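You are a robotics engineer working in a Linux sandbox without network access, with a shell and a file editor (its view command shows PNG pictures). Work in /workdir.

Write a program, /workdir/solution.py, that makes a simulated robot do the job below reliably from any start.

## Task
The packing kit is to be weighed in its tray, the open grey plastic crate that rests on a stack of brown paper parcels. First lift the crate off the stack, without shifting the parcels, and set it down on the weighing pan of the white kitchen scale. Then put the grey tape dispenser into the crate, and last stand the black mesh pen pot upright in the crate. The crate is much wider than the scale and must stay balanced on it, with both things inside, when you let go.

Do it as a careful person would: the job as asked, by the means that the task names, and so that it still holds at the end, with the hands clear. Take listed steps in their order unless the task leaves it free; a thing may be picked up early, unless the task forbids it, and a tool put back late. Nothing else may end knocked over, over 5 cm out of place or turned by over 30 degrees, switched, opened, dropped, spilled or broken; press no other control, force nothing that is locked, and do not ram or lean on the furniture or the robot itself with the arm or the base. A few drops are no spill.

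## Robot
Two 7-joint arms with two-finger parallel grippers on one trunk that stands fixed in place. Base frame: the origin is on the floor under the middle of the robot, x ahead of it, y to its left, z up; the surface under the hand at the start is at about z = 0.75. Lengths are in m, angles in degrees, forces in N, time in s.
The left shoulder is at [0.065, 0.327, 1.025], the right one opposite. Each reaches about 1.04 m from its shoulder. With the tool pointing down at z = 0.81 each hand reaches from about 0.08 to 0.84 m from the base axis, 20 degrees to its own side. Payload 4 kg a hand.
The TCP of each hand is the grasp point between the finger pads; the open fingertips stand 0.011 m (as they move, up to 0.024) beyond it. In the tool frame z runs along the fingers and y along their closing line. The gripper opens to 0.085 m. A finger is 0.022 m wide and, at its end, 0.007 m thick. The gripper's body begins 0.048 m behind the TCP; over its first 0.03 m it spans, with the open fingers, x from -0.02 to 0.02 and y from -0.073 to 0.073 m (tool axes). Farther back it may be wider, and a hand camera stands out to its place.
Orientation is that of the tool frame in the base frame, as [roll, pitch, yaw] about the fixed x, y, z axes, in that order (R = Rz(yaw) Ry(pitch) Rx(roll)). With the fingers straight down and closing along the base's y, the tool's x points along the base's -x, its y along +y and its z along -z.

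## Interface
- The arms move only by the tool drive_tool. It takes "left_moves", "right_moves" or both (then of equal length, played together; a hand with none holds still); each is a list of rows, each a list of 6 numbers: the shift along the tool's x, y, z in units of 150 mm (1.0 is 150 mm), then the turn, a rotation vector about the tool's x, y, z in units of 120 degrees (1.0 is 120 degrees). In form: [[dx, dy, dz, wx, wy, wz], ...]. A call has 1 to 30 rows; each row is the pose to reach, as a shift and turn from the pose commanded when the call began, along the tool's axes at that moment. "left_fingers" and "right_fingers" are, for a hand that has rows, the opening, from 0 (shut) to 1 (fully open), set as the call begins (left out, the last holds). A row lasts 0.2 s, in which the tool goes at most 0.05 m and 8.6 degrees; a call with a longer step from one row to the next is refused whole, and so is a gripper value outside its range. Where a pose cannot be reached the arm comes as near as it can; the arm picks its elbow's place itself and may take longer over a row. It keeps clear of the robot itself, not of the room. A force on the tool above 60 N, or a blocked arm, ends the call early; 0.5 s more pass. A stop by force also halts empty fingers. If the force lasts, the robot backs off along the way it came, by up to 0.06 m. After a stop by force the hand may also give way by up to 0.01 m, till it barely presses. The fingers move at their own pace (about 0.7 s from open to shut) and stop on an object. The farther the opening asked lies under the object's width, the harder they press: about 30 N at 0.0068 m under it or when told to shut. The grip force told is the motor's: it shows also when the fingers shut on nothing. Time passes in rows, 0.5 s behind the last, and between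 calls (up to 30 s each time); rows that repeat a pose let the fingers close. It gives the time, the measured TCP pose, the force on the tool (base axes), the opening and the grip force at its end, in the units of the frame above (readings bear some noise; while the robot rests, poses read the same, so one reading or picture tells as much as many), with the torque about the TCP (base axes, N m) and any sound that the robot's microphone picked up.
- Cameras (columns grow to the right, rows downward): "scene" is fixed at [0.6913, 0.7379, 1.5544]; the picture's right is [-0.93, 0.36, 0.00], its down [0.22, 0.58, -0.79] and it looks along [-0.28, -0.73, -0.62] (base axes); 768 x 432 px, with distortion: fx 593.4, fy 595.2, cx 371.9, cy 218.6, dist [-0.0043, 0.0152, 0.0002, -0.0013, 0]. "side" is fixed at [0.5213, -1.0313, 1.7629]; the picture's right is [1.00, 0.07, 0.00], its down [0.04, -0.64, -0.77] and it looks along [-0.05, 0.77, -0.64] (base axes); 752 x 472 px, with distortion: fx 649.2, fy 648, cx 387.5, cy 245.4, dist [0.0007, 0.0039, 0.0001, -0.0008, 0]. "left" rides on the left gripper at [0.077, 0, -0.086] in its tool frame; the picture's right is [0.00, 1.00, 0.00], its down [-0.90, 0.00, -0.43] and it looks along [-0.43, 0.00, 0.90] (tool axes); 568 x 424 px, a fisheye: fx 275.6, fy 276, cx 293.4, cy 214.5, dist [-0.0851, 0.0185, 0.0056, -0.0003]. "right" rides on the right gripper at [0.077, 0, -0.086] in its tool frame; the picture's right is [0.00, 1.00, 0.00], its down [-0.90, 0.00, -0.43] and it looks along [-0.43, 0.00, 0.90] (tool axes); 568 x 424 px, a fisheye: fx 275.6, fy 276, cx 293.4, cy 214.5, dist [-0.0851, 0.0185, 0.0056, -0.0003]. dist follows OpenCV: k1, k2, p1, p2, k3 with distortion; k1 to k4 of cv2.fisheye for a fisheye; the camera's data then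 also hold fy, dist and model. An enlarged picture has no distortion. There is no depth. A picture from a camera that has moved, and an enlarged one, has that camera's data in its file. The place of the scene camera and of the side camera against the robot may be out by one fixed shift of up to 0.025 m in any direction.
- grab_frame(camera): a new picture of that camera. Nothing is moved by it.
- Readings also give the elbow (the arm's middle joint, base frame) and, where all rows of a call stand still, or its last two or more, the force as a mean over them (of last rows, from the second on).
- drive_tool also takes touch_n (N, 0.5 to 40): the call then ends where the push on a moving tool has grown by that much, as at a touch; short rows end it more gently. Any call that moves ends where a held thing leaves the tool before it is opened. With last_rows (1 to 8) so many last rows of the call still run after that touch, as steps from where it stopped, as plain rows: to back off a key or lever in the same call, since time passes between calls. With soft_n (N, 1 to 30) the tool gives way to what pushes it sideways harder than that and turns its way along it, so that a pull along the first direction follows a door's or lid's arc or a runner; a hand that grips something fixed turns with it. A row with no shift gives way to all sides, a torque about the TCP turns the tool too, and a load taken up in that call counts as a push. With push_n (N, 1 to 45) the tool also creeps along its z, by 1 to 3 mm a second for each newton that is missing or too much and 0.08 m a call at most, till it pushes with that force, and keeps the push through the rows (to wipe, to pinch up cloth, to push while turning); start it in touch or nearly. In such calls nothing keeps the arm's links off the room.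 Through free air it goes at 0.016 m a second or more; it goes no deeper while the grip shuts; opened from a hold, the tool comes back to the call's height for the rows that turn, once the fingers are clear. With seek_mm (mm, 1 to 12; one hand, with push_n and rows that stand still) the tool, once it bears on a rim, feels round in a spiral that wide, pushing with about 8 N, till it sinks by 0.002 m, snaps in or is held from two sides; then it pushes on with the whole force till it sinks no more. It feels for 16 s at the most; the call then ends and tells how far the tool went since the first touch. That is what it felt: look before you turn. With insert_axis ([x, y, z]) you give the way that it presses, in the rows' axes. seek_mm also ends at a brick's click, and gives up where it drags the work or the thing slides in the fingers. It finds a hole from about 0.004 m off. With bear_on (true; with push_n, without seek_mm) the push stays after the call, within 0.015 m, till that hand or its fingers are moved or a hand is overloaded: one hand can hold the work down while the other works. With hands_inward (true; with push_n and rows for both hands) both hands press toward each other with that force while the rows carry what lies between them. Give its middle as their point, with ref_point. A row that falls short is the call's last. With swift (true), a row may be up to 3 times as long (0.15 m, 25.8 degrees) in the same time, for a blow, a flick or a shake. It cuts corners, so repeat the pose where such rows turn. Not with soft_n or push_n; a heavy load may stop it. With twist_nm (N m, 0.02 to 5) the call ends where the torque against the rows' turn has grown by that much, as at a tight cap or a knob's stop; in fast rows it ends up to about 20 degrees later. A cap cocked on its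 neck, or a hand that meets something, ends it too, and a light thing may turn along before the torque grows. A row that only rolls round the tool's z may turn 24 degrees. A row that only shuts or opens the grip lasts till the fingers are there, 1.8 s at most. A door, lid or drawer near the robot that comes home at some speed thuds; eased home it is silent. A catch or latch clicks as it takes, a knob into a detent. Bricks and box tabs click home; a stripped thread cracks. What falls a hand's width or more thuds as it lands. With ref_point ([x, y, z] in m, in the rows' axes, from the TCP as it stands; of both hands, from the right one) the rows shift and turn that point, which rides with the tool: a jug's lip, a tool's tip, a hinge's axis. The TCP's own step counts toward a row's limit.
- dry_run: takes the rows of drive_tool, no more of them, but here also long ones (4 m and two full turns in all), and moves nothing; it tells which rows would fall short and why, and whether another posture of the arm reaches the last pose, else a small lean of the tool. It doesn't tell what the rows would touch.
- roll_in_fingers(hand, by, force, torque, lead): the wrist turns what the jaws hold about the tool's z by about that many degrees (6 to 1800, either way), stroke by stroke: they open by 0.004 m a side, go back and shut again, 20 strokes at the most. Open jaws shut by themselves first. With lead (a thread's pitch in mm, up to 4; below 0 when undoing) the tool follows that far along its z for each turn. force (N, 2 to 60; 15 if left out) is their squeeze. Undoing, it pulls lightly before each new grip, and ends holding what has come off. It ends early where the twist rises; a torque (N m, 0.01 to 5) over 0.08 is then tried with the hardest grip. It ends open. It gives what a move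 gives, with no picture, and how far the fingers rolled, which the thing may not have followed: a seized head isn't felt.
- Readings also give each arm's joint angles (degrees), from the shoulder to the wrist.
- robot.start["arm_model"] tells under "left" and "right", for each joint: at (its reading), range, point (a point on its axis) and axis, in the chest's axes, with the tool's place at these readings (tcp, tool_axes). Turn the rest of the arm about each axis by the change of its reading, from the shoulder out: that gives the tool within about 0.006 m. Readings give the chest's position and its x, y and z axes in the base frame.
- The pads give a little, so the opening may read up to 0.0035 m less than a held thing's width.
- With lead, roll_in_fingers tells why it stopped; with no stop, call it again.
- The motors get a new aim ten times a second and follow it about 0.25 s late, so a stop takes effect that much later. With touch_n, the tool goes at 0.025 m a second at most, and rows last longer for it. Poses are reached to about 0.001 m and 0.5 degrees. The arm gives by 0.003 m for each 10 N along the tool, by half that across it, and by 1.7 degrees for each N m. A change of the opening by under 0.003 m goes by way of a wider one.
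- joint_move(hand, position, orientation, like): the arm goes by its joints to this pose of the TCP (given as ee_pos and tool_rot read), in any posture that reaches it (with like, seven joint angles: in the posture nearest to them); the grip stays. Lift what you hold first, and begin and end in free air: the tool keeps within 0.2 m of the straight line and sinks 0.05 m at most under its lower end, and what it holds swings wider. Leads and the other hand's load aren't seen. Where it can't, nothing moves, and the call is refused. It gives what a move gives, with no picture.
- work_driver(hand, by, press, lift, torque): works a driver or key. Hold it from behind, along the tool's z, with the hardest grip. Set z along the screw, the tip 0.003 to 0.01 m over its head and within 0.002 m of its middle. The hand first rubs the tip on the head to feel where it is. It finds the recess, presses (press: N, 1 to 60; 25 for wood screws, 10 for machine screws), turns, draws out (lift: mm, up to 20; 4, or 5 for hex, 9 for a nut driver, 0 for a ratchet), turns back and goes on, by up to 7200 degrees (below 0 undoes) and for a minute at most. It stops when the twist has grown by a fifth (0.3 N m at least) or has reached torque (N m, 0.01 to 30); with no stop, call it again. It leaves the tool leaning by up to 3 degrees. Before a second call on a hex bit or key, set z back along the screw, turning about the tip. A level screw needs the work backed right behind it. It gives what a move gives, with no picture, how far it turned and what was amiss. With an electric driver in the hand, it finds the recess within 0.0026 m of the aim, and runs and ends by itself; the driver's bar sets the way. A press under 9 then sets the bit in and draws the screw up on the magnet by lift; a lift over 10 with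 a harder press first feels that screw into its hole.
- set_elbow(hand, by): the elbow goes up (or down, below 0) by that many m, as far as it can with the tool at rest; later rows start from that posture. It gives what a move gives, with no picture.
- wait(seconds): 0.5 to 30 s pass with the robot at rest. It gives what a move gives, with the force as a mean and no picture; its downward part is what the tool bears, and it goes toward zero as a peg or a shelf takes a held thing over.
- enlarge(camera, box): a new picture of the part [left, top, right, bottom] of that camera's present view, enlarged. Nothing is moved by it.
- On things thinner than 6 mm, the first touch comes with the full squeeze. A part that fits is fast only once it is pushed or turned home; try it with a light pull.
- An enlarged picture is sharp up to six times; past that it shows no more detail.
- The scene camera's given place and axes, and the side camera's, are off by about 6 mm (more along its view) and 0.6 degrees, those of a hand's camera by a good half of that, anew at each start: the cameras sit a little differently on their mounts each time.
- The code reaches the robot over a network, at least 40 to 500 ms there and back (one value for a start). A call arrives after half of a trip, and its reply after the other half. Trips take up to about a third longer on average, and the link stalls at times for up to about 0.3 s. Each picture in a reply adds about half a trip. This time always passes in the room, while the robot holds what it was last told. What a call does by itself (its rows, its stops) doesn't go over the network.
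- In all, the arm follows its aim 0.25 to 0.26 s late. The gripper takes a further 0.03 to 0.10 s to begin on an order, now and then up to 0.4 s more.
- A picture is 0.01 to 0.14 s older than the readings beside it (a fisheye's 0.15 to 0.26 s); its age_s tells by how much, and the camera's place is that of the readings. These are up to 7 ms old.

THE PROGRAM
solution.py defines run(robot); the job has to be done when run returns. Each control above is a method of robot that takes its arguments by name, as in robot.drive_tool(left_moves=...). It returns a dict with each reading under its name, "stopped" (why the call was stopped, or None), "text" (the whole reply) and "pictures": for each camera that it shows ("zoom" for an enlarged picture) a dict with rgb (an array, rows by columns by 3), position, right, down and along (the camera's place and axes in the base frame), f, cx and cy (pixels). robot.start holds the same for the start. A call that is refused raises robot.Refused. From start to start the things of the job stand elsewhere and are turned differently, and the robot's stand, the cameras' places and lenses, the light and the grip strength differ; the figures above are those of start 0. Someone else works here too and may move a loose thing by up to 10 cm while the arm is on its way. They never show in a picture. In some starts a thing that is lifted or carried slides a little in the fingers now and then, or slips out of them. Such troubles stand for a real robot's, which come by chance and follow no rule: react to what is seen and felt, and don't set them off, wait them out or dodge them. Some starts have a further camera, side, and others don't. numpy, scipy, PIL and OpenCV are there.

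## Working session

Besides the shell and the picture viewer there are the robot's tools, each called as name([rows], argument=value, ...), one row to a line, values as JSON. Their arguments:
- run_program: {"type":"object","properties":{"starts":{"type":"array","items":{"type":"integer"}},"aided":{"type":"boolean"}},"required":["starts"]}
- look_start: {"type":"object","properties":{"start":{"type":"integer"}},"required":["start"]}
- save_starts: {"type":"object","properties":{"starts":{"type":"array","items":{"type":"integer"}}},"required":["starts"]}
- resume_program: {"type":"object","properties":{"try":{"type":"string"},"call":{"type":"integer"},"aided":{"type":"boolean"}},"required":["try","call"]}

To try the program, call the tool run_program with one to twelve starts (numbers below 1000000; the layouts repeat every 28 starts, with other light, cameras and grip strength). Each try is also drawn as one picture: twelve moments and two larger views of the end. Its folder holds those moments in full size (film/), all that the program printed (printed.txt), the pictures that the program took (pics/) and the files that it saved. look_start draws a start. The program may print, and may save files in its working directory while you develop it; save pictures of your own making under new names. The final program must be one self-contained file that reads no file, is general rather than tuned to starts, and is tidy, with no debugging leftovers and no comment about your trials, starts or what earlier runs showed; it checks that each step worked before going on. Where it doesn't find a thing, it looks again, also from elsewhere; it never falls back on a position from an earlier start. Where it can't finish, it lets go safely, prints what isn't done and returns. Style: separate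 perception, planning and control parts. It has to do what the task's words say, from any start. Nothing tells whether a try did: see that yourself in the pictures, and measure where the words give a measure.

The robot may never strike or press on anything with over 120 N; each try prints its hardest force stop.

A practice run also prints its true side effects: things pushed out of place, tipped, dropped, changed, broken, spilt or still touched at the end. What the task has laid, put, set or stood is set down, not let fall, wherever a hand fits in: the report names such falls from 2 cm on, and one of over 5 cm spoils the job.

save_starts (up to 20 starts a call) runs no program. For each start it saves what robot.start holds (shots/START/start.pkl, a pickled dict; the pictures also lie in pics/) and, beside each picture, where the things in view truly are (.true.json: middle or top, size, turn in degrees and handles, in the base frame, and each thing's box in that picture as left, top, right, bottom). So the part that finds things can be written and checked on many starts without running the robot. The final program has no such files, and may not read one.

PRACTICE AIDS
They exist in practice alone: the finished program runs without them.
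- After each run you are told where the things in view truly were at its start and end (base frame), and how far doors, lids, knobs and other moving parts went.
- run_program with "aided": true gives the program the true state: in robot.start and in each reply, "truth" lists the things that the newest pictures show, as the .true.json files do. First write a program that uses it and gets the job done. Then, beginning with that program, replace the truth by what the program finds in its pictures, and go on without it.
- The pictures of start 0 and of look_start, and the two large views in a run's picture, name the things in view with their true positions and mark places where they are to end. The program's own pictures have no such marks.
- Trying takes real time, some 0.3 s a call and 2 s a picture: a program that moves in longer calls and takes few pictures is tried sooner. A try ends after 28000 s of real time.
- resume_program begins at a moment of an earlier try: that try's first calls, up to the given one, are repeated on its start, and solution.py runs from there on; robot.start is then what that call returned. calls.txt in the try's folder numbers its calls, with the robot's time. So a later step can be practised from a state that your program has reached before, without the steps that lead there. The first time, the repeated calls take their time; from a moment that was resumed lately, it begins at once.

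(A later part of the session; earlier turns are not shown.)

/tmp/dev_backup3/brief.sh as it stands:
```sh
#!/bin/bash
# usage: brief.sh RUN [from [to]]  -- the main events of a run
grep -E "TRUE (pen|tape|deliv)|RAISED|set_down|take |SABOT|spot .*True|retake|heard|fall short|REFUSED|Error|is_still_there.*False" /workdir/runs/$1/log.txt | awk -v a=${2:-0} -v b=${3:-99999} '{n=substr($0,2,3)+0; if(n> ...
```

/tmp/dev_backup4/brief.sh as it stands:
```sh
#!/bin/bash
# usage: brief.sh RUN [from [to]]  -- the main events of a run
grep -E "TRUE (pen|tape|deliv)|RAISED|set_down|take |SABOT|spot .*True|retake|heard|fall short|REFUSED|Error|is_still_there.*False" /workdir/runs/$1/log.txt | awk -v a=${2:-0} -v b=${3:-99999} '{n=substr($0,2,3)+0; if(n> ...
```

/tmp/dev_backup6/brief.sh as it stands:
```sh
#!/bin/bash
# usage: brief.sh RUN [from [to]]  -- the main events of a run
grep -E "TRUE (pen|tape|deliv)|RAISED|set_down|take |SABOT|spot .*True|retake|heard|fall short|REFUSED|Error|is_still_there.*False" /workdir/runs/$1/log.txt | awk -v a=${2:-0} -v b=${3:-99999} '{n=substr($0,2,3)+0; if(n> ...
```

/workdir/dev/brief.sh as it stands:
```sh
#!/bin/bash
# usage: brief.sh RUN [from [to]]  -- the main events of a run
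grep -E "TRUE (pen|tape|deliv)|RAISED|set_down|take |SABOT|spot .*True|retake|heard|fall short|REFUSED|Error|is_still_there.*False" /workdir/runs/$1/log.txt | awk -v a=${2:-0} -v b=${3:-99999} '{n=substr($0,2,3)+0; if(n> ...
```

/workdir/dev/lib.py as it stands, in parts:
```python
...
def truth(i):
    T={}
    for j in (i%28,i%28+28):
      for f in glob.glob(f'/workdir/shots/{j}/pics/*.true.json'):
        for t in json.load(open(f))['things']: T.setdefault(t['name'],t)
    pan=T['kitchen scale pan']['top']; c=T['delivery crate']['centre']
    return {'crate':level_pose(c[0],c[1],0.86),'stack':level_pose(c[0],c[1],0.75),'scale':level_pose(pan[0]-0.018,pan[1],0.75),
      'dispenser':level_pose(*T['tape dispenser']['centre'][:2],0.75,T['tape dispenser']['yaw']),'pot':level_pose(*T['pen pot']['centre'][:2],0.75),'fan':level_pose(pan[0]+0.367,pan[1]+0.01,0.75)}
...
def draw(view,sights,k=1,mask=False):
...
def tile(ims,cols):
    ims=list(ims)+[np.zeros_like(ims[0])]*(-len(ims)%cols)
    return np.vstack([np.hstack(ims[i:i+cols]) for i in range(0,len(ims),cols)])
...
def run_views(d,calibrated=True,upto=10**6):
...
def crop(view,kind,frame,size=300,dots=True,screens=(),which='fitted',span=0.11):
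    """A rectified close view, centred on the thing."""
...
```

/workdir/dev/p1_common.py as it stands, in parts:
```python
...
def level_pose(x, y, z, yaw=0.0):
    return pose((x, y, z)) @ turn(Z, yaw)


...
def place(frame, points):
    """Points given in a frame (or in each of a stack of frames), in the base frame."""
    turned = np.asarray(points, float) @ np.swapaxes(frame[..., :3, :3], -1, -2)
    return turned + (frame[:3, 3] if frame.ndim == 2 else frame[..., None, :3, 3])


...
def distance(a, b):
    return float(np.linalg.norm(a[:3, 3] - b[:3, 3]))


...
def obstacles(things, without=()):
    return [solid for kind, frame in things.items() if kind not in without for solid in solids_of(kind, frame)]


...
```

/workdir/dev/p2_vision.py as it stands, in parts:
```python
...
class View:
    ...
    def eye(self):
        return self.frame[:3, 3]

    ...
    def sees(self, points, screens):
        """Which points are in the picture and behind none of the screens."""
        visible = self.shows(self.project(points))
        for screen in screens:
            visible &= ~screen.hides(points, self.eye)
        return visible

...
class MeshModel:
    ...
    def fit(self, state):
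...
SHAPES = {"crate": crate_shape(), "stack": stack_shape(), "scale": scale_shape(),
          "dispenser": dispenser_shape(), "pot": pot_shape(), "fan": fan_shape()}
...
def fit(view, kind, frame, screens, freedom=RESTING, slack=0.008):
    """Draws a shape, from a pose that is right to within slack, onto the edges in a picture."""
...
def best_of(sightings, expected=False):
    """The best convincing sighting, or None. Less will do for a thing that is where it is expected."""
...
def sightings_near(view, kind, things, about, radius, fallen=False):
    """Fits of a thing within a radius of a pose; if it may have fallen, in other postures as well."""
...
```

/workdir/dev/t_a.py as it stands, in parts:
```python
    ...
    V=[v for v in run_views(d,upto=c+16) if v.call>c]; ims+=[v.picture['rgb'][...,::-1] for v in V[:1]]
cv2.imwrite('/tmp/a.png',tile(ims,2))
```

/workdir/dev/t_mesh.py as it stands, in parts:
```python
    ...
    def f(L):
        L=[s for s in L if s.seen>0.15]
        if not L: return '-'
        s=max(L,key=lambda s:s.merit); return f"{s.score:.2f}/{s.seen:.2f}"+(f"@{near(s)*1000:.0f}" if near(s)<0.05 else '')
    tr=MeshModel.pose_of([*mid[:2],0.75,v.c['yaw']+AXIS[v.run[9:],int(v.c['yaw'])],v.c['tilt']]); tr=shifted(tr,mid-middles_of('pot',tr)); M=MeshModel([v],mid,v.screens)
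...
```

run_program(starts=[128,129,130,131,132,133,134,135,136,137,138,139], aided=true)

```text
start 128: the program ran to its end; ended at 389 s after 134 calls; force stops 0; side effects: none; picture: runs/035_start128/film.png
truly, at the start (base frame, m): delivery crate middle [0.46, 0.25, 0.92], turned -90.0 degrees; kitchen scale pan top [0.508, -0.15, 0.768], turned -90.0 degrees; tape dispenser middle [0.493, -0.41, 0.786], turned -92.0 degrees; crate top [0.46, 0.25, 0.872], turned -90.0 degrees; pen pot middle [0.7, -0.151, 0.799], turned 87.0 degrees; wrapped pack of box blanks middle [0.46, 0.25, 0.832], turned -90.0 degrees; wrapped pack of box blanks middle [0.46, 0.25, 0.777], turned -90.0 degrees; kitchen scale tare button middle [0.404, -0.205, 0.769], slid to -0.0 (shut 0.0, open 0.002); kitchen scale middle [0.49, -0.15, 0.759], turned -90.0 degrees; desk fan vanes middle [0.843, -0.14, 1.015], turned to -0.0 degrees (shut 0.0, open 180.0)
truly, at the end (base frame, m): delivery crate middle [0.562, -0.149, 0.828], turned -81.0 degrees; kitchen scale pan top [0.508, -0.15, 0.768], turned -90.0 degrees; tape dispenser middle [0.522, -0.186, 0.816], turned -90.0 degrees; crate top [0.562, -0.149, 0.78], turned -81.0 degrees; pen pot middle [0.532, -0.048, 0.829], turned 143.0 degrees; ink pad middle [0.599, -0.555, 0.757], turned -90.0 degrees
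truly, parts that move: kitchen scale tare button slides from 0 (shut) to 2 (open) mm: -0 at the start, -0 to -0 on the way, -0 at the end; desk fan vanes turns from 0 (shut) to 180 (open) degrees: -0 at the start, -0 to -0 on the way, -0 at the end; desk fan speed dial turns from 0 (shut) to 120 (open) degrees: 0 at the start, 0 to 0 on the way, 0 at the end; top green box blank tuck flap turns from 90 (shut) to 0 (open) degrees: -0.1 at the start, -0.1 to -0.1 on the way, -0.1 at the end; ink pad lid turns from 0 (shut) to 180 (open) degrees: 180 at the start, 180 to 180 on the way, 180 at the end; green box blank tuck flap turns from 90 (shut) to 0 (open) degrees: 0 at the start, 0 to 0 on the way, 0 at the end; green box blank tuck flap turns from 90 (shut) to 0 (open) degrees: -0 at the start, -0 to -0 on the way, -0 at the end; green box blank tuck flap turns from 90 (shut) to 0 (open) degrees: 0 at the start, 0 to 0 on the way, 0 at the end
The dispenser is set aside first.
The pot is set aside first.
Done: the kit stands in its crate on the scale.

start 129: the program ran to its end; ended at 311 s after 109 calls; force stops 0; side effects: none; picture: runs/035_start129/film.png
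truly, at the start (base frame, m): delivery crate middle [0.46, 0.3, 0.92], turned -90.0 degrees; kitchen scale pan top [0.508, -0.1, 0.768], turned -90.0 degrees; tape dispenser middle [0.453, -0.451, 0.786], turned 178.0 degrees; crate top [0.46, 0.3, 0.872], turned -90.0 degrees; pen pot middle [0.882, 0.148, 0.799], turned -59.0 degrees; kitchen scale tare button middle [0.404, -0.155, 0.769], slid to -0.0 (shut 0.0, open 0.002); kitchen scale middle [0.49, -0.1, 0.759], turned -90.0 degrees; wrapped pack of box blanks middle [0.46, 0.3, 0.832], turned -90.0 degrees; desk fan vanes middle [0.843, -0.09, 1.015], turned to -0.0 degrees (shut 0.0, open 180.0); order card middle [0.6, -0.35, 0.75], turned -88.0 degrees; wrapped pack of box blanks middle [0.46, 0.3, 0.777], turned -90.0 degrees
truly, at the end (base frame, m): delivery crate middle [0.559, -0.102, 0.828], turned -81.0 degrees; kitchen scale pan top [0.508, -0.1, 0.768], turned -90.0 degrees; tape dispenser middle [0.518, -0.138, 0.816], turned 135.0 degrees; crate top [0.559, -0.102, 0.78], turned -81.0 degrees; pen pot middle [0.544, -0.014, 0.829], turned -27.0 degrees; wrapped pack of box blanks middle [0.46, 0.3, 0.832], turned -90.0 degrees
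truly, parts that move: kitchen scale tare button slides from 0 (shut) to 2 (open) mm: -0 at the start, -0 to -0 on the way, -0 at the end; desk fan vanes turns from 0 (shut) to 180 (open) degrees: -0 at the start, -0 to -0 on the way, -0 at the end; desk fan speed dial turns from 0 (shut) to 120 (open) degrees: 0 at the start, 0 to 0 on the way, 0 at the end; top green box blank tuck flap turns from 90 (shut) to 0 (open) degrees: -0.1 at the start, -0.1 to -0.1 on the way, -0.1 at the end; green box blank tuck flap turns from 90 (shut) to 0 (open) degrees: -0 at the start, -0 to -0 on the way, -0 at the end; green box blank tuck flap turns from 90 (shut) to 0 (open) degrees: 0 at the start, 0 to 0 on the way, 0 at the end; green box blank tuck flap turns from 90 (shut) to 0 (open) degrees: -0 at the start, -0 to -0 on the way, -0 at the end; green box blank right dust flap turns from 90 (shut) to 0 (open) degrees: -0 at the start, -0 to -0 on the way, -0 at the end
Setback: the held thing slipped out of the fingers.
Done: the kit stands in its crate on the scale.

start 130: the program ran to its end; ended at 284 s after 110 calls; force stops 0; side effects: none; picture: runs/035_start130/film.png
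truly, at the start (base frame, m): delivery crate middle [0.41, 0.35, 0.92], turned -90.0 degrees; kitchen scale pan top [0.458, -0.05, 0.768], turned -90.0 degrees; tape dispenser middle [0.379, -0.359, 0.786], turned 134.0 degrees; crate top [0.41, 0.35, 0.872], turned -90.0 degrees; pen pot middle [0.621, 0.181, 0.799], turned -14.0 degrees; kitchen scale tare button middle [0.354, -0.105, 0.769], slid to -0.0 (shut 0.0, open 0.002); kitchen scale middle [0.44, -0.05, 0.759], turned -90.0 degrees; desk fan vanes middle [0.793, -0.04, 1.015], turned to -0.0 degrees (shut 0.0, open 180.0); wrapped pack of box blanks middle [0.41, 0.35, 0.832], turned -90.0 degrees; order card middle [0.55, -0.3, 0.75], turned -88.0 degrees; wrapped pack of box blanks middle [0.41, 0.35, 0.777], turned -90.0 degrees; rubber stamp middle [0.7, -0.27, 0.789], turned -90.0 degrees; desk fan speed dial middle [0.765, -0.04, 0.797], turned to 0.0 degrees (shut 0.0, open 120.0)
truly, at the end (base frame, m): delivery crate middle [0.511, -0.051, 0.828], turned -80.0 degrees; kitchen scale pan top [0.458, -0.05, 0.768], turned -90.0 degrees; tape dispenser middle [0.473, -0.088, 0.816], turned 135.0 degrees; crate top [0.511, -0.051, 0.78], turned -80.0 degrees; pen pot middle [0.503, 0.021, 0.829], turned 25.0 degrees; wrapped pack of box blanks middle [0.41, 0.35, 0.832], turned -90.0 degrees; sponge middle [0.58, -0.67, 0.766]; marker pen middle [0.58, -0.57, 0.759], turned -2.0 degrees; wrapped pack of box blanks middle [0.41, 0.35, 0.777], turned -90.0 degrees; ink pad middle [0.549, -0.455, 0.757], turned -90.0 degrees
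truly, parts that move: kitchen scale tare button slides from 0 (shut) to 2 (open) mm: -0 at the start, -0 to -0 on the way, -0 at the end; desk fan vanes turns from 0 (shut) to 180 (open) degrees: -0 at the start, -0 to -0 on the way, -0 at the end; desk fan speed dial turns from 0 (shut) to 120 (open) degrees: 0 at the start, 0 to 0 on the way, 0 at the end; top green box blank tuck flap turns from 90 (shut) to 0 (open) degrees: -0.1 at the start, -0.1 to -0.1 on the way, -0.1 at the end; green box blank tuck flap turns from 90 (shut) to 0 (open) degrees: 0 at the start, 0 to 0 on the way, 0 at the end; green box blank tuck flap turns from 90 (shut) to 0 (open) degrees: -0 at the start, -0 to -0 on the way, -0 at the end; green box blank tuck flap turns from 90 (shut) to 0 (open) degrees: 0 at the start, 0 to 0 on the way, 0 at the end; top green box blank lid turns from 90 (shut) to 0 (open) degrees: 0 at the start, 0 to 0 on the way, 0 at the end
The pot is set aside first.
Done: the kit stands in its crate on the scale.

start 131: the program ran to its end; ended at 240 s after 90 calls; force stops 0; side effects: none; picture: runs/035_start131/film.png
truly, at the start (base frame, m): delivery crate middle [0.51, 0.3, 0.92], turned -90.0 degrees; kitchen scale pan top [0.558, -0.1, 0.768], turned -90.0 degrees; tape dispenser middle [0.523, -0.529, 0.786], turned 47.0 degrees; crate top [0.51, 0.3, 0.872], turned -90.0 degrees; pen pot middle [0.79, 0.146, 0.799], turned -113.0 degrees; wrapped pack of box blanks middle [0.51, 0.3, 0.832], turned -90.0 degrees; kitchen scale tare button middle [0.454, -0.155, 0.769], slid to -0.0 (shut 0.0, open 0.002); wrapped pack of box blanks middle [0.51, 0.3, 0.777], turned -90.0 degrees; kitchen scale middle [0.54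, -0.1, 0.759], turned -90.0 degrees
truly, at the end (base frame, m): delivery crate middle [0.609, -0.101, 0.828], turned -80.0 degrees; kitchen scale pan top [0.558, -0.1, 0.768], turned -90.0 degrees; tape dispenser middle [0.57, -0.14, 0.816], turned 75.0 degrees; crate top [0.609, -0.101, 0.78], turned -80.0 degrees; pen pot middle [0.521, -0.013, 0.829], turned -166.0 degrees; wrapped pack of box blanks middle [0.51, 0.3, 0.832], turned -90.0 degrees
truly, parts that move: kitchen scale tare button slides from 0 (shut) to 2 (open) mm: -0 at the start, -0 to -0 on the way, -0 at the end; desk fan vanes turns from 0 (shut) to 180 (open) degrees: -0 at the start, -0 to -0 on the way, -0 at the end; top green box blank tuck flap turns from 90 (shut) to 0 (open) degrees: -0.1 at the start, -0.1 to -0.1 on the way, -0.1 at the end; green box blank tuck flap turns from 90 (shut) to 0 (open) degrees: 0 at the start, 0 to 0 on the way, 0 at the end; green box blank tuck flap turns from 90 (shut) to 0 (open) degrees: -0 at the start, -0 to -0 on the way, -0 at the end; green box blank tuck flap turns from 90 (shut) to 0 (open) degrees: 0 at the start, 0 to 0 on the way, 0 at the end; top green box blank left dust flap turns from 90 (shut) to 0 (open) degrees: 0 at the start, 0 to 0 on the way, 0 at the end; top green box blank lid turns from 90 (shut) to 0 (open) degrees: 0 at the start, 0 to 0 on the way, 0 at the end
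Done: the kit stands in its crate on the scale.

start 132: the program ran to its end; ended at 334 s after 126 calls; force stops 0; side effects: none; picture: runs/035_start132/film.png
truly, at the start (base frame, m): delivery crate middle [0.41, 0.3, 0.92], turned -90.0 degrees; kitchen scale pan top [0.458, -0.1, 0.768], turned -90.0 degrees; tape dispenser middle [0.342, -0.379, 0.786], turned -175.0 degrees; crate top [0.41, 0.3, 0.872], turned -90.0 degrees; pen pot middle [0.654, -0.107, 0.799], turned -150.0 degrees; wrapped pack of box blanks middle [0.41, 0.3, 0.832], turned -90.0 degrees; kitchen scale tare button middle [0.354, -0.155, 0.769], slid to -0.0 (shut 0.0, open 0.002); kitchen scale middle [0.44, -0.1, 0.759], turned -90.0 degrees; wrapped pack of box blanks middle [0.41, 0.3, 0.777], turned -90.0 degrees; desk fan vanes middle [0.793, -0.09, 1.015], turned to -0.0 degrees (shut 0.0, open 180.0); order card middle [0.55, -0.35, 0.75], turned -88.0 degrees; rubber stamp middle [0.7, -0.32, 0.789], turned -90.0 degrees
truly, at the end (base frame, m): delivery crate middle [0.511, -0.1, 0.828], turned -80.0 degrees; kitchen scale pan top [0.458, -0.1, 0.768], turned -90.0 degrees; tape dispenser middle [0.488, -0.133, 0.816], turned -180.0 degrees; crate top [0.511, -0.1, 0.78], turned -80.0 degrees; pen pot middle [0.455, -0.036, 0.829], turned 132.0 degrees; wrapped pack of box blanks middle [0.41, 0.3, 0.832], turned -90.0 degrees; ink pad middle [0.549, -0.505, 0.757], turned -90.0 degrees; marker pen middle [0.58, -0.62, 0.759], turned -2.0 degrees; sponge middle [0.58, -0.72, 0.766]
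truly, parts that move: kitchen scale tare button slides from 0 (shut) to 2 (open) mm: -0 at the start, -0 to -0 on the way, -0 at the end; desk fan vanes turns from 0 (shut) to 180 (open) degrees: -0 at the start, -0 to -0 on the way, -0 at the end; desk fan speed dial turns from 0 (shut) to 120 (open) degrees: 0 at the start, 0 to 0 on the way, 0 at the end; top green box blank tuck flap turns from 90 (shut) to 0 (open) degrees: -0.1 at the start, -0.1 to -0.1 on the way, -0.1 at the end; green box blank tuck flap turns from 90 (shut) to 0 (open) degrees: 0 at the start, 0 to 0 on the way, 0 at the end; green box blank tuck flap turns from 90 (shut) to 0 (open) degrees: 0 at the start, 0 to 0 on the way, 0 at the end; top green box blank left dust flap turns from 90 (shut) to 0 (open) degrees: 0 at the start, 0 to 0 on the way, 0 at the end; green box blank left dust flap turns from 90 (shut) to 0 (open) degrees: 0 at the start, 0 to 0 on the way, 0 at the end
The pot is set aside first.
Setback: the pot isn't between the fingers.
Setback: the pot has moved.
Done: the kit stands in its crate on the scale.

start 133: the program ran to its end; ended at 302 s after 129 calls; force stops 0; side effects: none; picture: runs/035_start133/film.png
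truly, at the start (base frame, m): delivery crate middle [0.51, 0.3, 0.92], turned -90.0 degrees; kitchen scale pan top [0.558, -0.1, 0.768], turned -90.0 degrees; tape dispenser middle [0.516, -0.539, 0.786], turned -101.0 degrees; crate top [0.51, 0.3, 0.872], turned -90.0 degrees; pen pot middle [0.776, 0.194, 0.799], turned 127.0 degrees; wrapped pack of box blanks middle [0.51, 0.3, 0.832], turned -90.0 degrees; kitchen scale tare button middle [0.454, -0.155, 0.769], slid to -0.0 (shut 0.0, open 0.002); wrapped pack of box blanks middle [0.51, 0.3, 0.777], turned -90.0 degrees; kitchen scale middle [0.54, -0.1, 0.759], turned -90.0 degrees
truly, at the end (base frame, m): delivery crate middle [0.611, -0.101, 0.828], turned -80.0 degrees; kitchen scale pan top [0.558, -0.1, 0.768], turned -90.0 degrees; tape dispenser middle [0.571, -0.136, 0.816], turned -105.0 degrees; crate top [0.611, -0.101, 0.78], turned -80.0 degrees; pen pot middle [0.591, 0.002, 0.829], turned 133.0 degrees; wrapped pack of box blanks middle [0.51, 0.3, 0.832], turned -90.0 degrees
truly, parts that move: kitchen scale tare button slides from 0 (shut) to 2 (open) mm: -0 at the start, -0 to -0 on the way, -0 at the end; desk fan vanes turns from 0 (shut) to 180 (open) degrees: -0 at the start, -0 to -0 on the way, -0 at the end; top green box blank tuck flap turns from 90 (shut) to 0 (open) degrees: -0.1 at the start, -0.1 to -0.1 on the way, -0.1 at the end; top green box blank left dust flap turns from 90 (shut) to 0 (open) degrees: 0 at the start, 0 to 0 on the way, 0 at the end; top green box blank lid turns from 90 (shut) to 0 (open) degrees: 0 at the start, 0 to 0 on the way, 0 at the end; top green box blank left back hook flap turns from 90 (shut) to 0 (open) degrees: -0 at the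 start, -0 to -0 on the way, -0 at the end; green box blank left back hook flap turns from 90 (shut) to 0 (open) degrees: -0 at the start, -0 to -0 on the way, -0 at the end; top green box blank back wall turns from 90 (shut) to 0 (open) degrees: -0 at the start, -0 to -0 on the way, -0 at the end
Done: the kit stands in its crate on the scale.

start 134: the program ran to its end; ended at 278 s after 117 calls; force stops 0; side effects: none; picture: runs/035_start134/film.png
truly, at the start (base frame, m): delivery crate middle [0.46, 0.25, 0.92], turned -90.0 degrees; kitchen scale pan top [0.508, -0.15, 0.768], turned -90.0 degrees; tape dispenser middle [0.519, -0.41, 0.786], turned 91.0 degrees; crate top [0.46, 0.25, 0.872], turned -90.0 degrees; pen pot middle [0.835, 0.079, 0.799], turned 104.0 degrees; wrapped pack of box blanks middle [0.46, 0.25, 0.832], turned -90.0 degrees; kitchen scale tare button middle [0.404, -0.205, 0.769], slid to -0.0 (shut 0.0, open 0.002); wrapped pack of box blanks middle [0.46, 0.25, 0.777], turned -90.0 degrees; kitchen scale middle [0.49, -0.15, 0.759], turned -90.0 degrees
truly, at the end (base frame, m): delivery crate middle [0.562, -0.152, 0.828], turned -81.0 degrees; kitchen scale pan top [0.508, -0.15, 0.768], turned -90.0 degrees; tape dispenser middle [0.52, -0.189, 0.816], turned 90.0 degrees; crate top [0.562, -0.152, 0.78], turned -81.0 degrees; pen pot middle [0.541, -0.053, 0.829], turned 101.0 degrees; ink pad middle [0.599, -0.555, 0.757], turned -90.0 degrees
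truly, parts that move: kitchen scale tare button slides from 0 (shut) to 2 (open) mm: -0 at the start, -0 to -0 on the way, -0 at the end; desk fan vanes turns from 0 (shut) to 180 (open) degrees: -0 at the start, -0 to -0 on the way, -0 at the end; desk fan speed dial turns from 0 (shut) to 120 (open) degrees: 0 at the start, 0 to 0 on the way, 0 at the end; top green box blank tuck flap turns from 90 (shut) to 0 (open) degrees: -0.1 at the start, -0.1 to -0.1 on the way, -0.1 at the end; ink pad lid turns from 0 (shut) to 180 (open) degrees: 180 at the start, 180 to 180 on the way, 180 at the end; green box blank tuck flap turns from 90 (shut) to 0 (open) degrees: -0 at the start, -0 to -0 on the way, -0 at the end; green box blank tuck flap turns from 90 (shut) to 0 (open) degrees: 0 at the start, 0 to 0 on the way, 0 at the end; top green box blank right dust flap turns from 90 (shut) to 0 (open) degrees: -0 at the start, -0 to -0 on the way, -0 at the end
The dispenser is set aside first.
Done: the kit stands in its crate on the scale.

start 135: the program ran to its end; ended at 305 s after 102 calls; force stops 0; side effects: none; picture: runs/035_start135/film.png
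truly, at the start (base frame, m): delivery crate middle [0.46, 0.3, 0.92], turned -90.0 degrees; kitchen scale pan top [0.508, -0.1, 0.768], turned -90.0 degrees; tape dispenser middle [0.343, -0.526, 0.786], turned 79.0 degrees; crate top [0.46, 0.3, 0.872], turned -90.0 degrees; pen pot middle [0.823, 0.188, 0.799], turned 53.0 degrees; wrapped pack of box blanks middle [0.46, 0.3, 0.832], turned -90.0 degrees; wrapped pack of box blanks middle [0.46, 0.3, 0.777], turned -90.0 degrees; kitchen scale tare button middle [0.404, -0.155, 0.769], slid to -0.0 (shut 0.0, open 0.002); kitchen scale middle [0.49, -0.1, 0.759], turned -90.0 degrees; desk fan vanes middle [0.843, -0.09, 1.015], turned to -0.0 degrees (shut 0.0, open 180.0); top green box blank tuck flap middle [0.648, 0.363, 0.758], turned to -0.1 degrees (shut 90.0, open 0.0); green box blank tuck flap middle [0.645, 0.369, 0.754], turned to 0.0 degrees (shut 90.0, open 0.0)
truly, at the end (base frame, m): delivery crate middle [0.561, -0.101, 0.828], turned -80.0 degrees; kitchen scale pan top [0.508, -0.1, 0.768], turned -90.0 degrees; tape dispenser middle [0.524, -0.141, 0.816], turned 75.0 degrees; crate top [0.561, -0.101, 0.78], turned -80.0 degrees; pen pot middle [0.548, -0.013, 0.829], turned 9.0 degrees; wrapped pack of box blanks middle [0.46, 0.3, 0.832], turned -90.0 degrees
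truly, parts that move: kitchen scale tare button slides from 0 (shut) to 2 (open) mm: -0 at the start, -0 to -0 on the way, -0 at the end; desk fan vanes turns from 0 (shut) to 180 (open) degrees: -0 at the start, -0 to -0 on the way, -0 at the end; top green box blank tuck flap turns from 90 (shut) to 0 (open) degrees: -0.1 at the start, -0.1 to -0.1 on the way, -0.1 at the end; green box blank tuck flap turns from 90 (shut) to 0 (open) degrees: 0 at the start, 0 to 0 on the way, 0 at the end; desk fan speed dial turns from 0 (shut) to 120 (open) degrees: 0 at the start, 0 to 0 on the way, 0 at the end; green box blank tuck flap turns from 90 (shut) to 0 (open) degrees: 0 at the start, 0 to 0 on the way, 0 at the end; green box blank tuck flap turns from 90 (shut) to 0 (open) degrees: 0 at the start, 0 to 0 on the way, 0 at the end; top green box blank right dust flap turns from 90 (shut) to 0 (open) degrees: -0 at the start, -0 to -0 on the way, -0 at the end
The crate has slipped from the right hand, which takes hold again.
Done: the kit stands in its crate on the scale.

start 136: the program ran to its end; ended at 362 s after 140 calls; force stops 0; side effects: none; picture: runs/035_start136/film.png
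truly, at the start (base frame, m): delivery crate middle [0.41, 0.3, 0.92], turned -90.0 degrees; kitchen scale pan top [0.458, -0.1, 0.768], turned -90.0 degrees; tape dispenser middle [0.343, -0.343, 0.786], turned 16.0 degrees; crate top [0.41, 0.3, 0.872], turned -90.0 degrees; pen pot middle [0.613, 0.153, 0.799], turned -1.0 degrees; wrapped pack of box blanks middle [0.41, 0.3, 0.832], turned -90.0 degrees; wrapped pack of box blanks middle [0.41, 0.3, 0.777], turned -90.0 degrees; kitchen scale tare button middle [0.354, -0.155, 0.769], slid to -0.0 (shut 0.0, open 0.002); desk fan vanes middle [0.793, -0.09, 1.015], turned to -0.0 degrees (shut 0.0, open 180.0); kitchen scale middle [0.44, -0.1, 0.759], turned -90.0 degrees; top green box blank tuck flap middle [0.598, 0.363, 0.758], turned to -0.1 degrees (shut 90.0, open 0.0); green box blank tuck flap middle [0.595, 0.369, 0.754], turned to 0.0 degrees (shut 90.0, open 0.0); green box blank tuck flap middle [0.601, 0.376, 0.756], turned to -0.0 degrees (shut 90.0, open 0.0)
truly, at the end (base frame, m): delivery crate middle [0.51, -0.101, 0.828], turned -80.0 degrees; kitchen scale pan top [0.458, -0.1, 0.768], turned -90.0 degrees; tape dispenser middle [0.47, -0.14, 0.816], turned 75.0 degrees; crate top [0.51, -0.101, 0.78], turned -80.0 degrees; pen pot middle [0.493, -0.004, 0.829], turned 70.0 degrees; wrapped pack of box blanks middle [0.41, 0.3, 0.832], turned -90.0 degrees; ink pad middle [0.549, -0.505, 0.757], turned -90.0 degrees; marker pen middle [0.58, -0.62, 0.759], turned -2.0 degrees; sponge middle [0.58, -0.72, 0.766]
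truly, parts that move: kitchen scale tare button slides from 0 (shut) to 2 (open) mm: -0 at the start, -0 to -0 on the way, -0 at the end; desk fan vanes turns from 0 (shut) to 180 (open) degrees: -0 at the start, -0 to -0 on the way, -0 at the end; top green box blank tuck flap turns from 90 (shut) to 0 (open) degrees: -0.1 at the start, -0.1 to -0.1 on the way, -0.1 at the end; green box blank tuck flap turns from 90 (shut) to 0 (open) degrees: 0 at the start, 0 to 0 on the way, 0 at the end; green box blank tuck flap turns from 90 (shut) to 0 (open) degrees: -0 at the start, -0 to -0 on the way, -0 at the end; desk fan speed dial turns from 0 (shut) to 120 (open) degrees: 0 at the start, 0 to 0 on the way, 0 at the end; green box blank tuck flap turns from 90 (shut) to 0 (open) degrees: 0 at the start, 0 to 0 on the way, 0 at the end; top green box blank left dust flap turns from 90 (shut) to 0 (open) degrees: 0 at the start, 0 to 0 on the way, 0 at the end
The dispenser is set aside first.
Setback: the fingers have lost their hold on the dispenser.
The pot is set aside first.
Done: the kit stands in its crate on the scale.

start 137: the program ran to its end; ended at 342 s after 130 calls; force stops 0; side effects: none; picture: runs/035_start137/film.png
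truly, at the start (base frame, m): delivery crate middle [0.46, 0.3, 0.92], turned -90.0 degrees; kitchen scale pan top [0.508, -0.1, 0.768], turned -90.0 degrees; tape dispenser middle [0.389, -0.372, 0.786], turned 78.0 degrees; crate top [0.46, 0.3, 0.872], turned -90.0 degrees; pen pot middle [0.684, 0.115, 0.799], turned 27.0 degrees; wrapped pack of box blanks middle [0.46, 0.3, 0.832], turned -90.0 degrees; kitchen scale tare button middle [0.404, -0.155, 0.769], slid to -0.0 (shut 0.0, open 0.002); kitchen scale middle [0.49, -0.1, 0.759], turned -90.0 degrees; wrapped pack of box blanks middle [0.46, 0.3, 0.777], turned -90.0 degrees; desk fan vanes middle [0.843, -0.09, 1.015], turned to -0.0 degrees (shut 0.0, open 180.0)
truly, at the end (base frame, m): delivery crate middle [0.563, -0.101, 0.828], turned -80.0 degrees; kitchen scale pan top [0.508, -0.1, 0.768], turned -90.0 degrees; tape dispenser middle [0.525, -0.141, 0.816], turned 135.0 degrees; crate top [0.563, -0.101, 0.78], turned -80.0 degrees; pen pot middle [0.568, -0.038, 0.829], turned 88.0 degrees; wrapped pack of box blanks middle [0.46, 0.3, 0.832], turned -90.0 degrees
truly, parts that move: kitchen scale tare button slides from 0 (shut) to 2 (open) mm: -0 at the start, -0 to -0 on the way, -0 at the end; desk fan vanes turns from 0 (shut) to 180 (open) degrees: -0 at the start, -0 to -0 on the way, -0 at the end; desk fan speed dial turns from 0 (shut) to 120 (open) degrees: 0 at the start, 0 to 0 on the way, 0 at the end; top green box blank tuck flap turns from 90 (shut) to 0 (open) degrees: -0.1 at the start, -0.1 to -0.1 on the way, -0.1 at the end; green box blank tuck flap turns from 90 (shut) to 0 (open) degrees: 0 at the start, 0 to 0 on the way, 0 at the end; ink pad lid turns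 from 0 (shut) to 180 (open) degrees: 180 at the start, 180 to 180 on the way, 180 at the end; top green box blank left dust flap turns from 90 (shut) to 0 (open) degrees: 0 at the start, 0 to 0 on the way, 0 at the end; top green box blank left back hook flap turns from 90 (shut) to 0 (open) degrees: -0 at the start, -0 to -0 on the way, -0 at the end
The dispenser is set aside first.
The pot is set aside first.
Done: the kit stands in its crate on the scale.

start 138: the program ran to its end; ended at 240 s after 93 calls; force stops 0; side effects: none; picture: runs/035_start138/film.png
truly, at the start (base frame, m): delivery crate middle [0.46, 0.35, 0.92], turned -90.0 degrees; kitchen scale pan top [0.508, -0.05, 0.768], turned -90.0 degrees; tape dispenser middle [0.389, -0.398, 0.786], turned 129.0 degrees; crate top [0.46, 0.35, 0.872], turned -90.0 degrees; pen pot middle [0.871, 0.206, 0.799], turned -103.0 degrees; kitchen scale tare button middle [0.404, -0.105, 0.769], slid to -0.0 (shut 0.0, open 0.002); kitchen scale middle [0.49, -0.05, 0.759], turned -90.0 degrees; wrapped pack of box blanks middle [0.46, 0.35, 0.832], turned -90.0 degrees; desk fan vanes middle [0.843, -0.04, 1.015], turned to -0.0 degrees (shut 0.0, open 180.0); wrapped pack of box blanks middle [0.46, 0.35, 0.777], turned -90.0 degrees; order card middle [0.6, -0.3, 0.75], turned -88.0 degrees
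truly, at the end (base frame, m): delivery crate middle [0.562, -0.053, 0.828], turned -80.0 degrees; kitchen scale pan top [0.508, -0.05, 0.768], turned -90.0 degrees; tape dispenser middle [0.523, -0.093, 0.816], turned 135.0 degrees; crate top [0.562, -0.053, 0.78], turned -80.0 degrees; pen pot middle [0.546, 0.031, 0.829], turned -105.0 degrees; wrapped pack of box blanks middle [0.46, 0.35, 0.832], turned -90.0 degrees; wrapped pack of box blanks middle [0.46, 0.35, 0.777], turned -90.0 degrees
truly, parts that move: kitchen scale tare button slides from 0 (shut) to 2 (open) mm: -0 at the start, -0 to -0 on the way, -0 at the end; desk fan vanes turns from 0 (shut) to 180 (open) degrees: -0 at the start, -0 to -0 on the way, -0 at the end; top green box blank tuck flap turns from 90 (shut) to 0 (open) degrees: -0.1 at the start, -0.1 to -0.1 on the way, -0.1 at the end; green box blank tuck flap turns from 90 (shut) to 0 (open) degrees: 0 at the start, 0 to 0 on the way, 0 at the end; green box blank right dust flap turns from 90 (shut) to 0 (open) degrees: -0 at the start, -0 to -0 on the way, -0 at the end; top green box blank right dust flap turns from 90 (shut) to 0 (open) degrees: -0 at the start, -0 to -0 on the way, -0 at the end; green box blank right dust flap turns from 90 (shut) to 0 (open) degrees: -0 at the start, -0 to -0 on the way, -0 at the end; green box blank right dust flap turns from 90 (shut) to 0 (open) degrees: -0 at the start, -0 to -0 on the way, -0 at the end
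Done: the kit stands in its crate on the scale.

start 139: the program ran to its end; ended at 254 s after 100 calls; force stops 0; side effects: none; picture: runs/035_start139/film.png
truly, at the start (base frame, m): delivery crate middle [0.46, 0.25, 0.92], turned -90.0 degrees; kitchen scale pan top [0.508, -0.15, 0.768], turned -90.0 degrees; tape dispenser middle [0.387, -0.601, 0.786], turned 43.0 degrees; crate top [0.46, 0.25, 0.872], turned -90.0 degrees; pen pot middle [0.81, 0.129, 0.799], turned -54.0 degrees; wrapped pack of box blanks middle [0.46, 0.25, 0.832], turned -90.0 degrees; kitchen scale tare button middle [0.404, -0.205, 0.769], slid to -0.0 (shut 0.0, open 0.002); kitchen scale middle [0.49, -0.15, 0.759], turned -90.0 degrees; wrapped pack of box blanks middle [0.46, 0.25, 0.777], turned -90.0 degrees; desk fan vanes middle [0.843, -0.14, 1.015], turned to -0.0 degrees (shut 0.0, open 180.0)
truly, at the end (base frame, m): delivery crate middle [0.559, -0.15, 0.828], turned -81.0 degrees; kitchen scale pan top [0.508, -0.15, 0.768], turned -90.0 degrees; tape dispenser middle [0.519, -0.189, 0.816], turned 75.0 degrees; crate top [0.559, -0.15, 0.78], turned -81.0 degrees; pen pot middle [0.542, -0.047, 0.829], turned -83.0 degrees; ink pad middle [0.599, -0.555, 0.757], turned -90.0 degrees
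truly, parts that move: kitchen scale tare button slides from 0 (shut) to 2 (open) mm: -0 at the start, -0 to -0 on the way, -0 at the end; desk fan vanes turns from 0 (shut) to 180 (open) degrees: -0 at the start, -0 to -0 on the way, -0 at the end; desk fan speed dial turns from 0 (shut) to 120 (open) degrees: 0 at the start, 0 to 0 on the way, 0 at the end; top green box blank tuck flap turns from 90 (shut) to 0 (open) degrees: -0.1 at the start, -0.1 to -0.1 on the way, -0.1 at the end; green box blank tuck flap turns from 90 (shut) to 0 (open) degrees: 0 at the start, 0 to 0 on the way, 0 at the end; ink pad lid turns from 0 (shut) to 180 (open) degrees: 180 at the start, 180 to 180 on the way, 180 at the end; green box blank tuck flap turns from 90 (shut) to 0 (open) degrees: 0 at the start, 0 to 0 on the way, 0 at the end; green box blank tuck flap turns from 90 (shut) to 0 (open) degrees: 0 at the start, 0 to 0 on the way, 0 at the end
Done: the kit stands in its crate on the scale.
```

```bash
cd /workdir/dev; for r in 035_start129 035_start136 034_start118 034_start121 034_start126; do echo == $r; ./brief.sh $r 8 | grep -v "spot\|TRUE deliv" | grep -B3 -A4 "RAISED Slip" | cut -c1-120; done; echo; grep -nE "None|False|find|look_at" ../runs/035_start133/log.txt | grep -v "confirm\|is_in_the" | cut -c1-140 | sed -n 8,50p
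```

```text
== 035_start129
[ 39 101.1] take dispenser
[ 46 123.8] set_down (0.533,-0.134,0.780 y180.0 t0.0)
[ 48 129.1] ! stopped in row 8 (right hand): the held thing left the tool; e ['heard: thud']
[ 48 129.1] bring_thing RAISED Slip('the held thing slipped out of the fingers')
[ 54 140.3] TRUE tape dispenser [0.454, -0.451, 0.786] 177.0 0
[ 58 145.7] take dispenser
[ 65 173.6] set_down (0.517,-0.136,0.780 y135.0 t0.0)
[ 77 207.4] TRUE tape dispenser [0.518, -0.138, 0.816] 135.0 0
== 035_start136
[ 12 41.6] take dispenser
[ 18 59.4] set_down (0.370,-0.480,0.750 y15.0 t0.0)
[ 20 64.3] bring_thing RAISED Slip('the fingers have lost their hold on the dispenser')
[ 28 80.2] TRUE tape dispenser [0.37, -0.466, 0.786] 18.0 0
[ 40 103.5] take pot
[ 47 125.1] set_down (0.760,0.135,0.750 y60.0 t0.0)
[ 55 142.2] TRUE pen pot [0.771, 0.135, 0.799] 74.0 0
== 034_start118
[ 13 65.6] take crate
[ 21 87.8] set_down (0.510,-0.098,0.768 y9.0 t0.0)
[ 22 90.4] bring_crate RAISED Slip('the fingers have lost their hold on the crate')
[ 22 90.4] retake_crate right
[ 31 165.5] set_down (0.510,-0.098,0.768 y9.0 t0.0)
[ 55 213.9] take dispenser
[ 61 235.3] set_down (0.470,-0.136,0.780 y-45.0 t0.0)
[ 62 239.0] bring_thing RAISED Slip('the held thing slipped out of the fingers')
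[ 68 251.1] TRUE tape dispenser [0.399, -0.417, 0.786] -41.0 0
[ 72 257.5] take dispenser
[ 79 287.5] set_down (0.470,-0.137,0.780 y-45.0 t0.0)
[ 90 321.6] TRUE tape dispenser [0.47, -0.136, 0.816] -45.0 0
== 034_start121
[ 16 70.1] confirm <view left 16> pot RAISED Setback('the pot has moved')
[ 24 92.9] take pot
[ 31 110.3] set_down (0.760,0.150,0.750 y0.0 t0.0)
[ 33 115.5] bring_thing RAISED Slip('the held thing slipped out of the fingers')
[ 39 126.2] TRUE pen pot [0.762, 0.12, 0.799] -149.0 0
[ 61 132.2] take crate
[ 70 154.6] set_down (0.562,-0.102,0.768 y10.0 t0.0)
[ 94 196.9] take dispenser
== 034_start126
[ 50 133.5] take dispenser
[ 56 154.2] set_down (0.524,-0.137,0.780 y105.0 t0.0)
[ 59 163.9] ! stopped in row 10 (right hand): the held thing left the tool;  ['heard: thud']
[ 59 163.9] bring_thing RAISED Slip('the held thing slipped out of the fingers')
[ 65 175.9] TRUE tape dispenser [0.472, -0.396, 0.786] 106.0 0
[ 69 181.7] take dispenser
[ 76 209.9] set_down (0.522,-0.138,0.780 y135.0 t0.0)
[ 96 258.7] TRUE tape dispenser [0.524, -0.142, 0.816] 135.0 0

21:[  6   13.4]  find dispenser
23:[  6   13.4]  find pot
24:[  6   13.4]   spot pot -> False 3.4s
25:[  6   13.4]   look_at 
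28:[ 11   45.2]   spot pot -> False 
29:[ 11   45.2]   look_at 
32:[ 16   56.4]   spot pot -> False 
33:[ 16   56.4]   look_at 
36:[ 19   62.6]   spot pot -> False 
37:[ 19   62.6]   look_at 
40:[ 22   69.2]   spot pot -> False 
41:[ 22   69.2]   look_at 
44:[ 27   80.6]   spot pot -> False 
45:[ 27   80.6]   look_at 
48:[ 30   86.4]   spot pot -> False 
49:[ 30   86.4]  find  RAISED Setback('the pot is nowhere to be seen')
51:[ 30   86.4] find pot
52:[ 30   86.4]  spot pot -> False 
53:[ 30   86.4]  look_at 
96:[ 69  146.5]    look_at 
103:[ 75  157.8]   look_at 
107:[ 78  162.5]    recognise <view right 78> scale (0.5381,-0.1000,0.7500 y0.1 t0.0) 0.1300 -> None 
159:[118  275.6]   look_at 
171:[124  289.8]  look_at 
175:[127  296.4]   recognise <view right 127> scale (0.5381,-0.1000,0.7500 y0.1 t0.0) 0.1300 -> None 
```

```bash
cd /workdir/dev; sed -n 48,62p ../runs/035_start133/log.txt | cut -c1-150; cat > /tmp/v.py <<'E'
import sys; sys.path.insert(0,'/workdir/dev')
from lib import *
ims=[]; T=truth(133); pot=T['pot']; scr=obstacles(T,without=('pot',))
for v in run_views('035_start133',upto=36):
    s=fit(v,'pot',pot,scr); vis=v.sees(place(pot,SHAPES['pot'].points),scr).mean()
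    r=best_of(sightings_near(v,'pot',T,level_pose(*(v.eye+0.15*v.frame[:3,2])),0.5),True)
    print(v.call,v.hand,v.eye.round(2),'dist',round(distance(v.frame,pot),2),'vis',round(vis,2),f'{s.score:.2f}/{s.seen:.2f}',r and (r.frame[:2,3].round(3),round(r.score,2)))
    im=cv2.resize(draw(v,[s]),None,fx=0.5,fy=0.5,interpolation=cv2.INTER_AREA); c=crop(v,'pot',pot,212,False,span=0.09); im=np.hstack([im,c]); cv2.putText(im,str(v.call),(5,15),0,0.5,(0,255,255)); ims.append(im)
cv2.imwrite('/tmp/a.png',tile(ims,3))
E
python3 /tmp/v.py
```

```text
[ 30   86.4]   spot pot -> False 
[ 30   86.4]  find  RAISED Setback('the pot is nowhere to be seen')
[ 30   86.4] THINGS {'crate': '(0.5088,0.3014,0.8600 y0.1 t0.0)', 'scale': '(0.5381,-0.1000,0.7500 y0.1 t0.0)', 'stack': '(0.5064,0.3007,0.7500 y0.5 t
[ 30   86.4] find pot
[ 30   86.4]  spot pot -> False 
[ 30   86.4]  look_at 
[ 30   86.4]   rest left
[ 34   97.2]   look right
[ 44   97.2]  spot pot -> True 2.2s
[ 44   97.2] move_crate 
[ 44   97.2]  plan_berth  -> (0.6101,-0.0999,0.7680 y10.0 t0.0) 
[ 44   97.2]  is_in_the_way dispenser (0.6101,-0.0999,0.7680 y10.0 t0.0) -> False 
[ 44   97.2]  is_in_the_way pot (0.6101,-0.0999,0.7680 y10.0 t0.0) -> False 
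[ 44   97.2]  carry_crate (0.6101,-0.0999,0.7680 y10.0 t0.0)
[ 45   97.2]   take crate
0 right [ 0.35 -0.17  1.22] dist 0.73 vis 0.0 0.00/0.00 None
0 left [0.31 0.25 1.22] dist 0.66 vis 0.0 0.00/0.00 None
3 right [ 0.44 -0.06  1.19] dist 0.61 vis 0.56 0.68/0.19 (array([0.776, 0.195]), np.float64(0.68))
6 left [0.44 0.13 1.13] dist 0.51 vis 0.0 0.00/0.00 None
11 left [0.72 0.14 1.15] dist 0.41 vis 1.0 0.52/0.26 (array([0.776, 0.194]), np.float64(0.52))
16 right [ 0.6  -0.23  1.19] dist 0.63 vis 0.0 0.00/0.00 None
19 right [ 0.31 -0.52  1.21] dist 0.97 vis 0.0 0.00/0.00 None
22 right [ 0.74 -0.54  1.1 ] dist 0.82 vis 0.0 0.00/0.00 None
27 left [0.71 0.51 1.08] dist 0.47 vis 0.0 0.00/0.00 None
30 left [0.39 0.53 1.15] dist 0.65 vis 0.0 0.00/0.00 None
35 right [ 0.47 -0.06  1.17] dist 0.58 vis 0.73 0.62/0.22 (array([0.775, 0.195]), np.float64(0.62))
```

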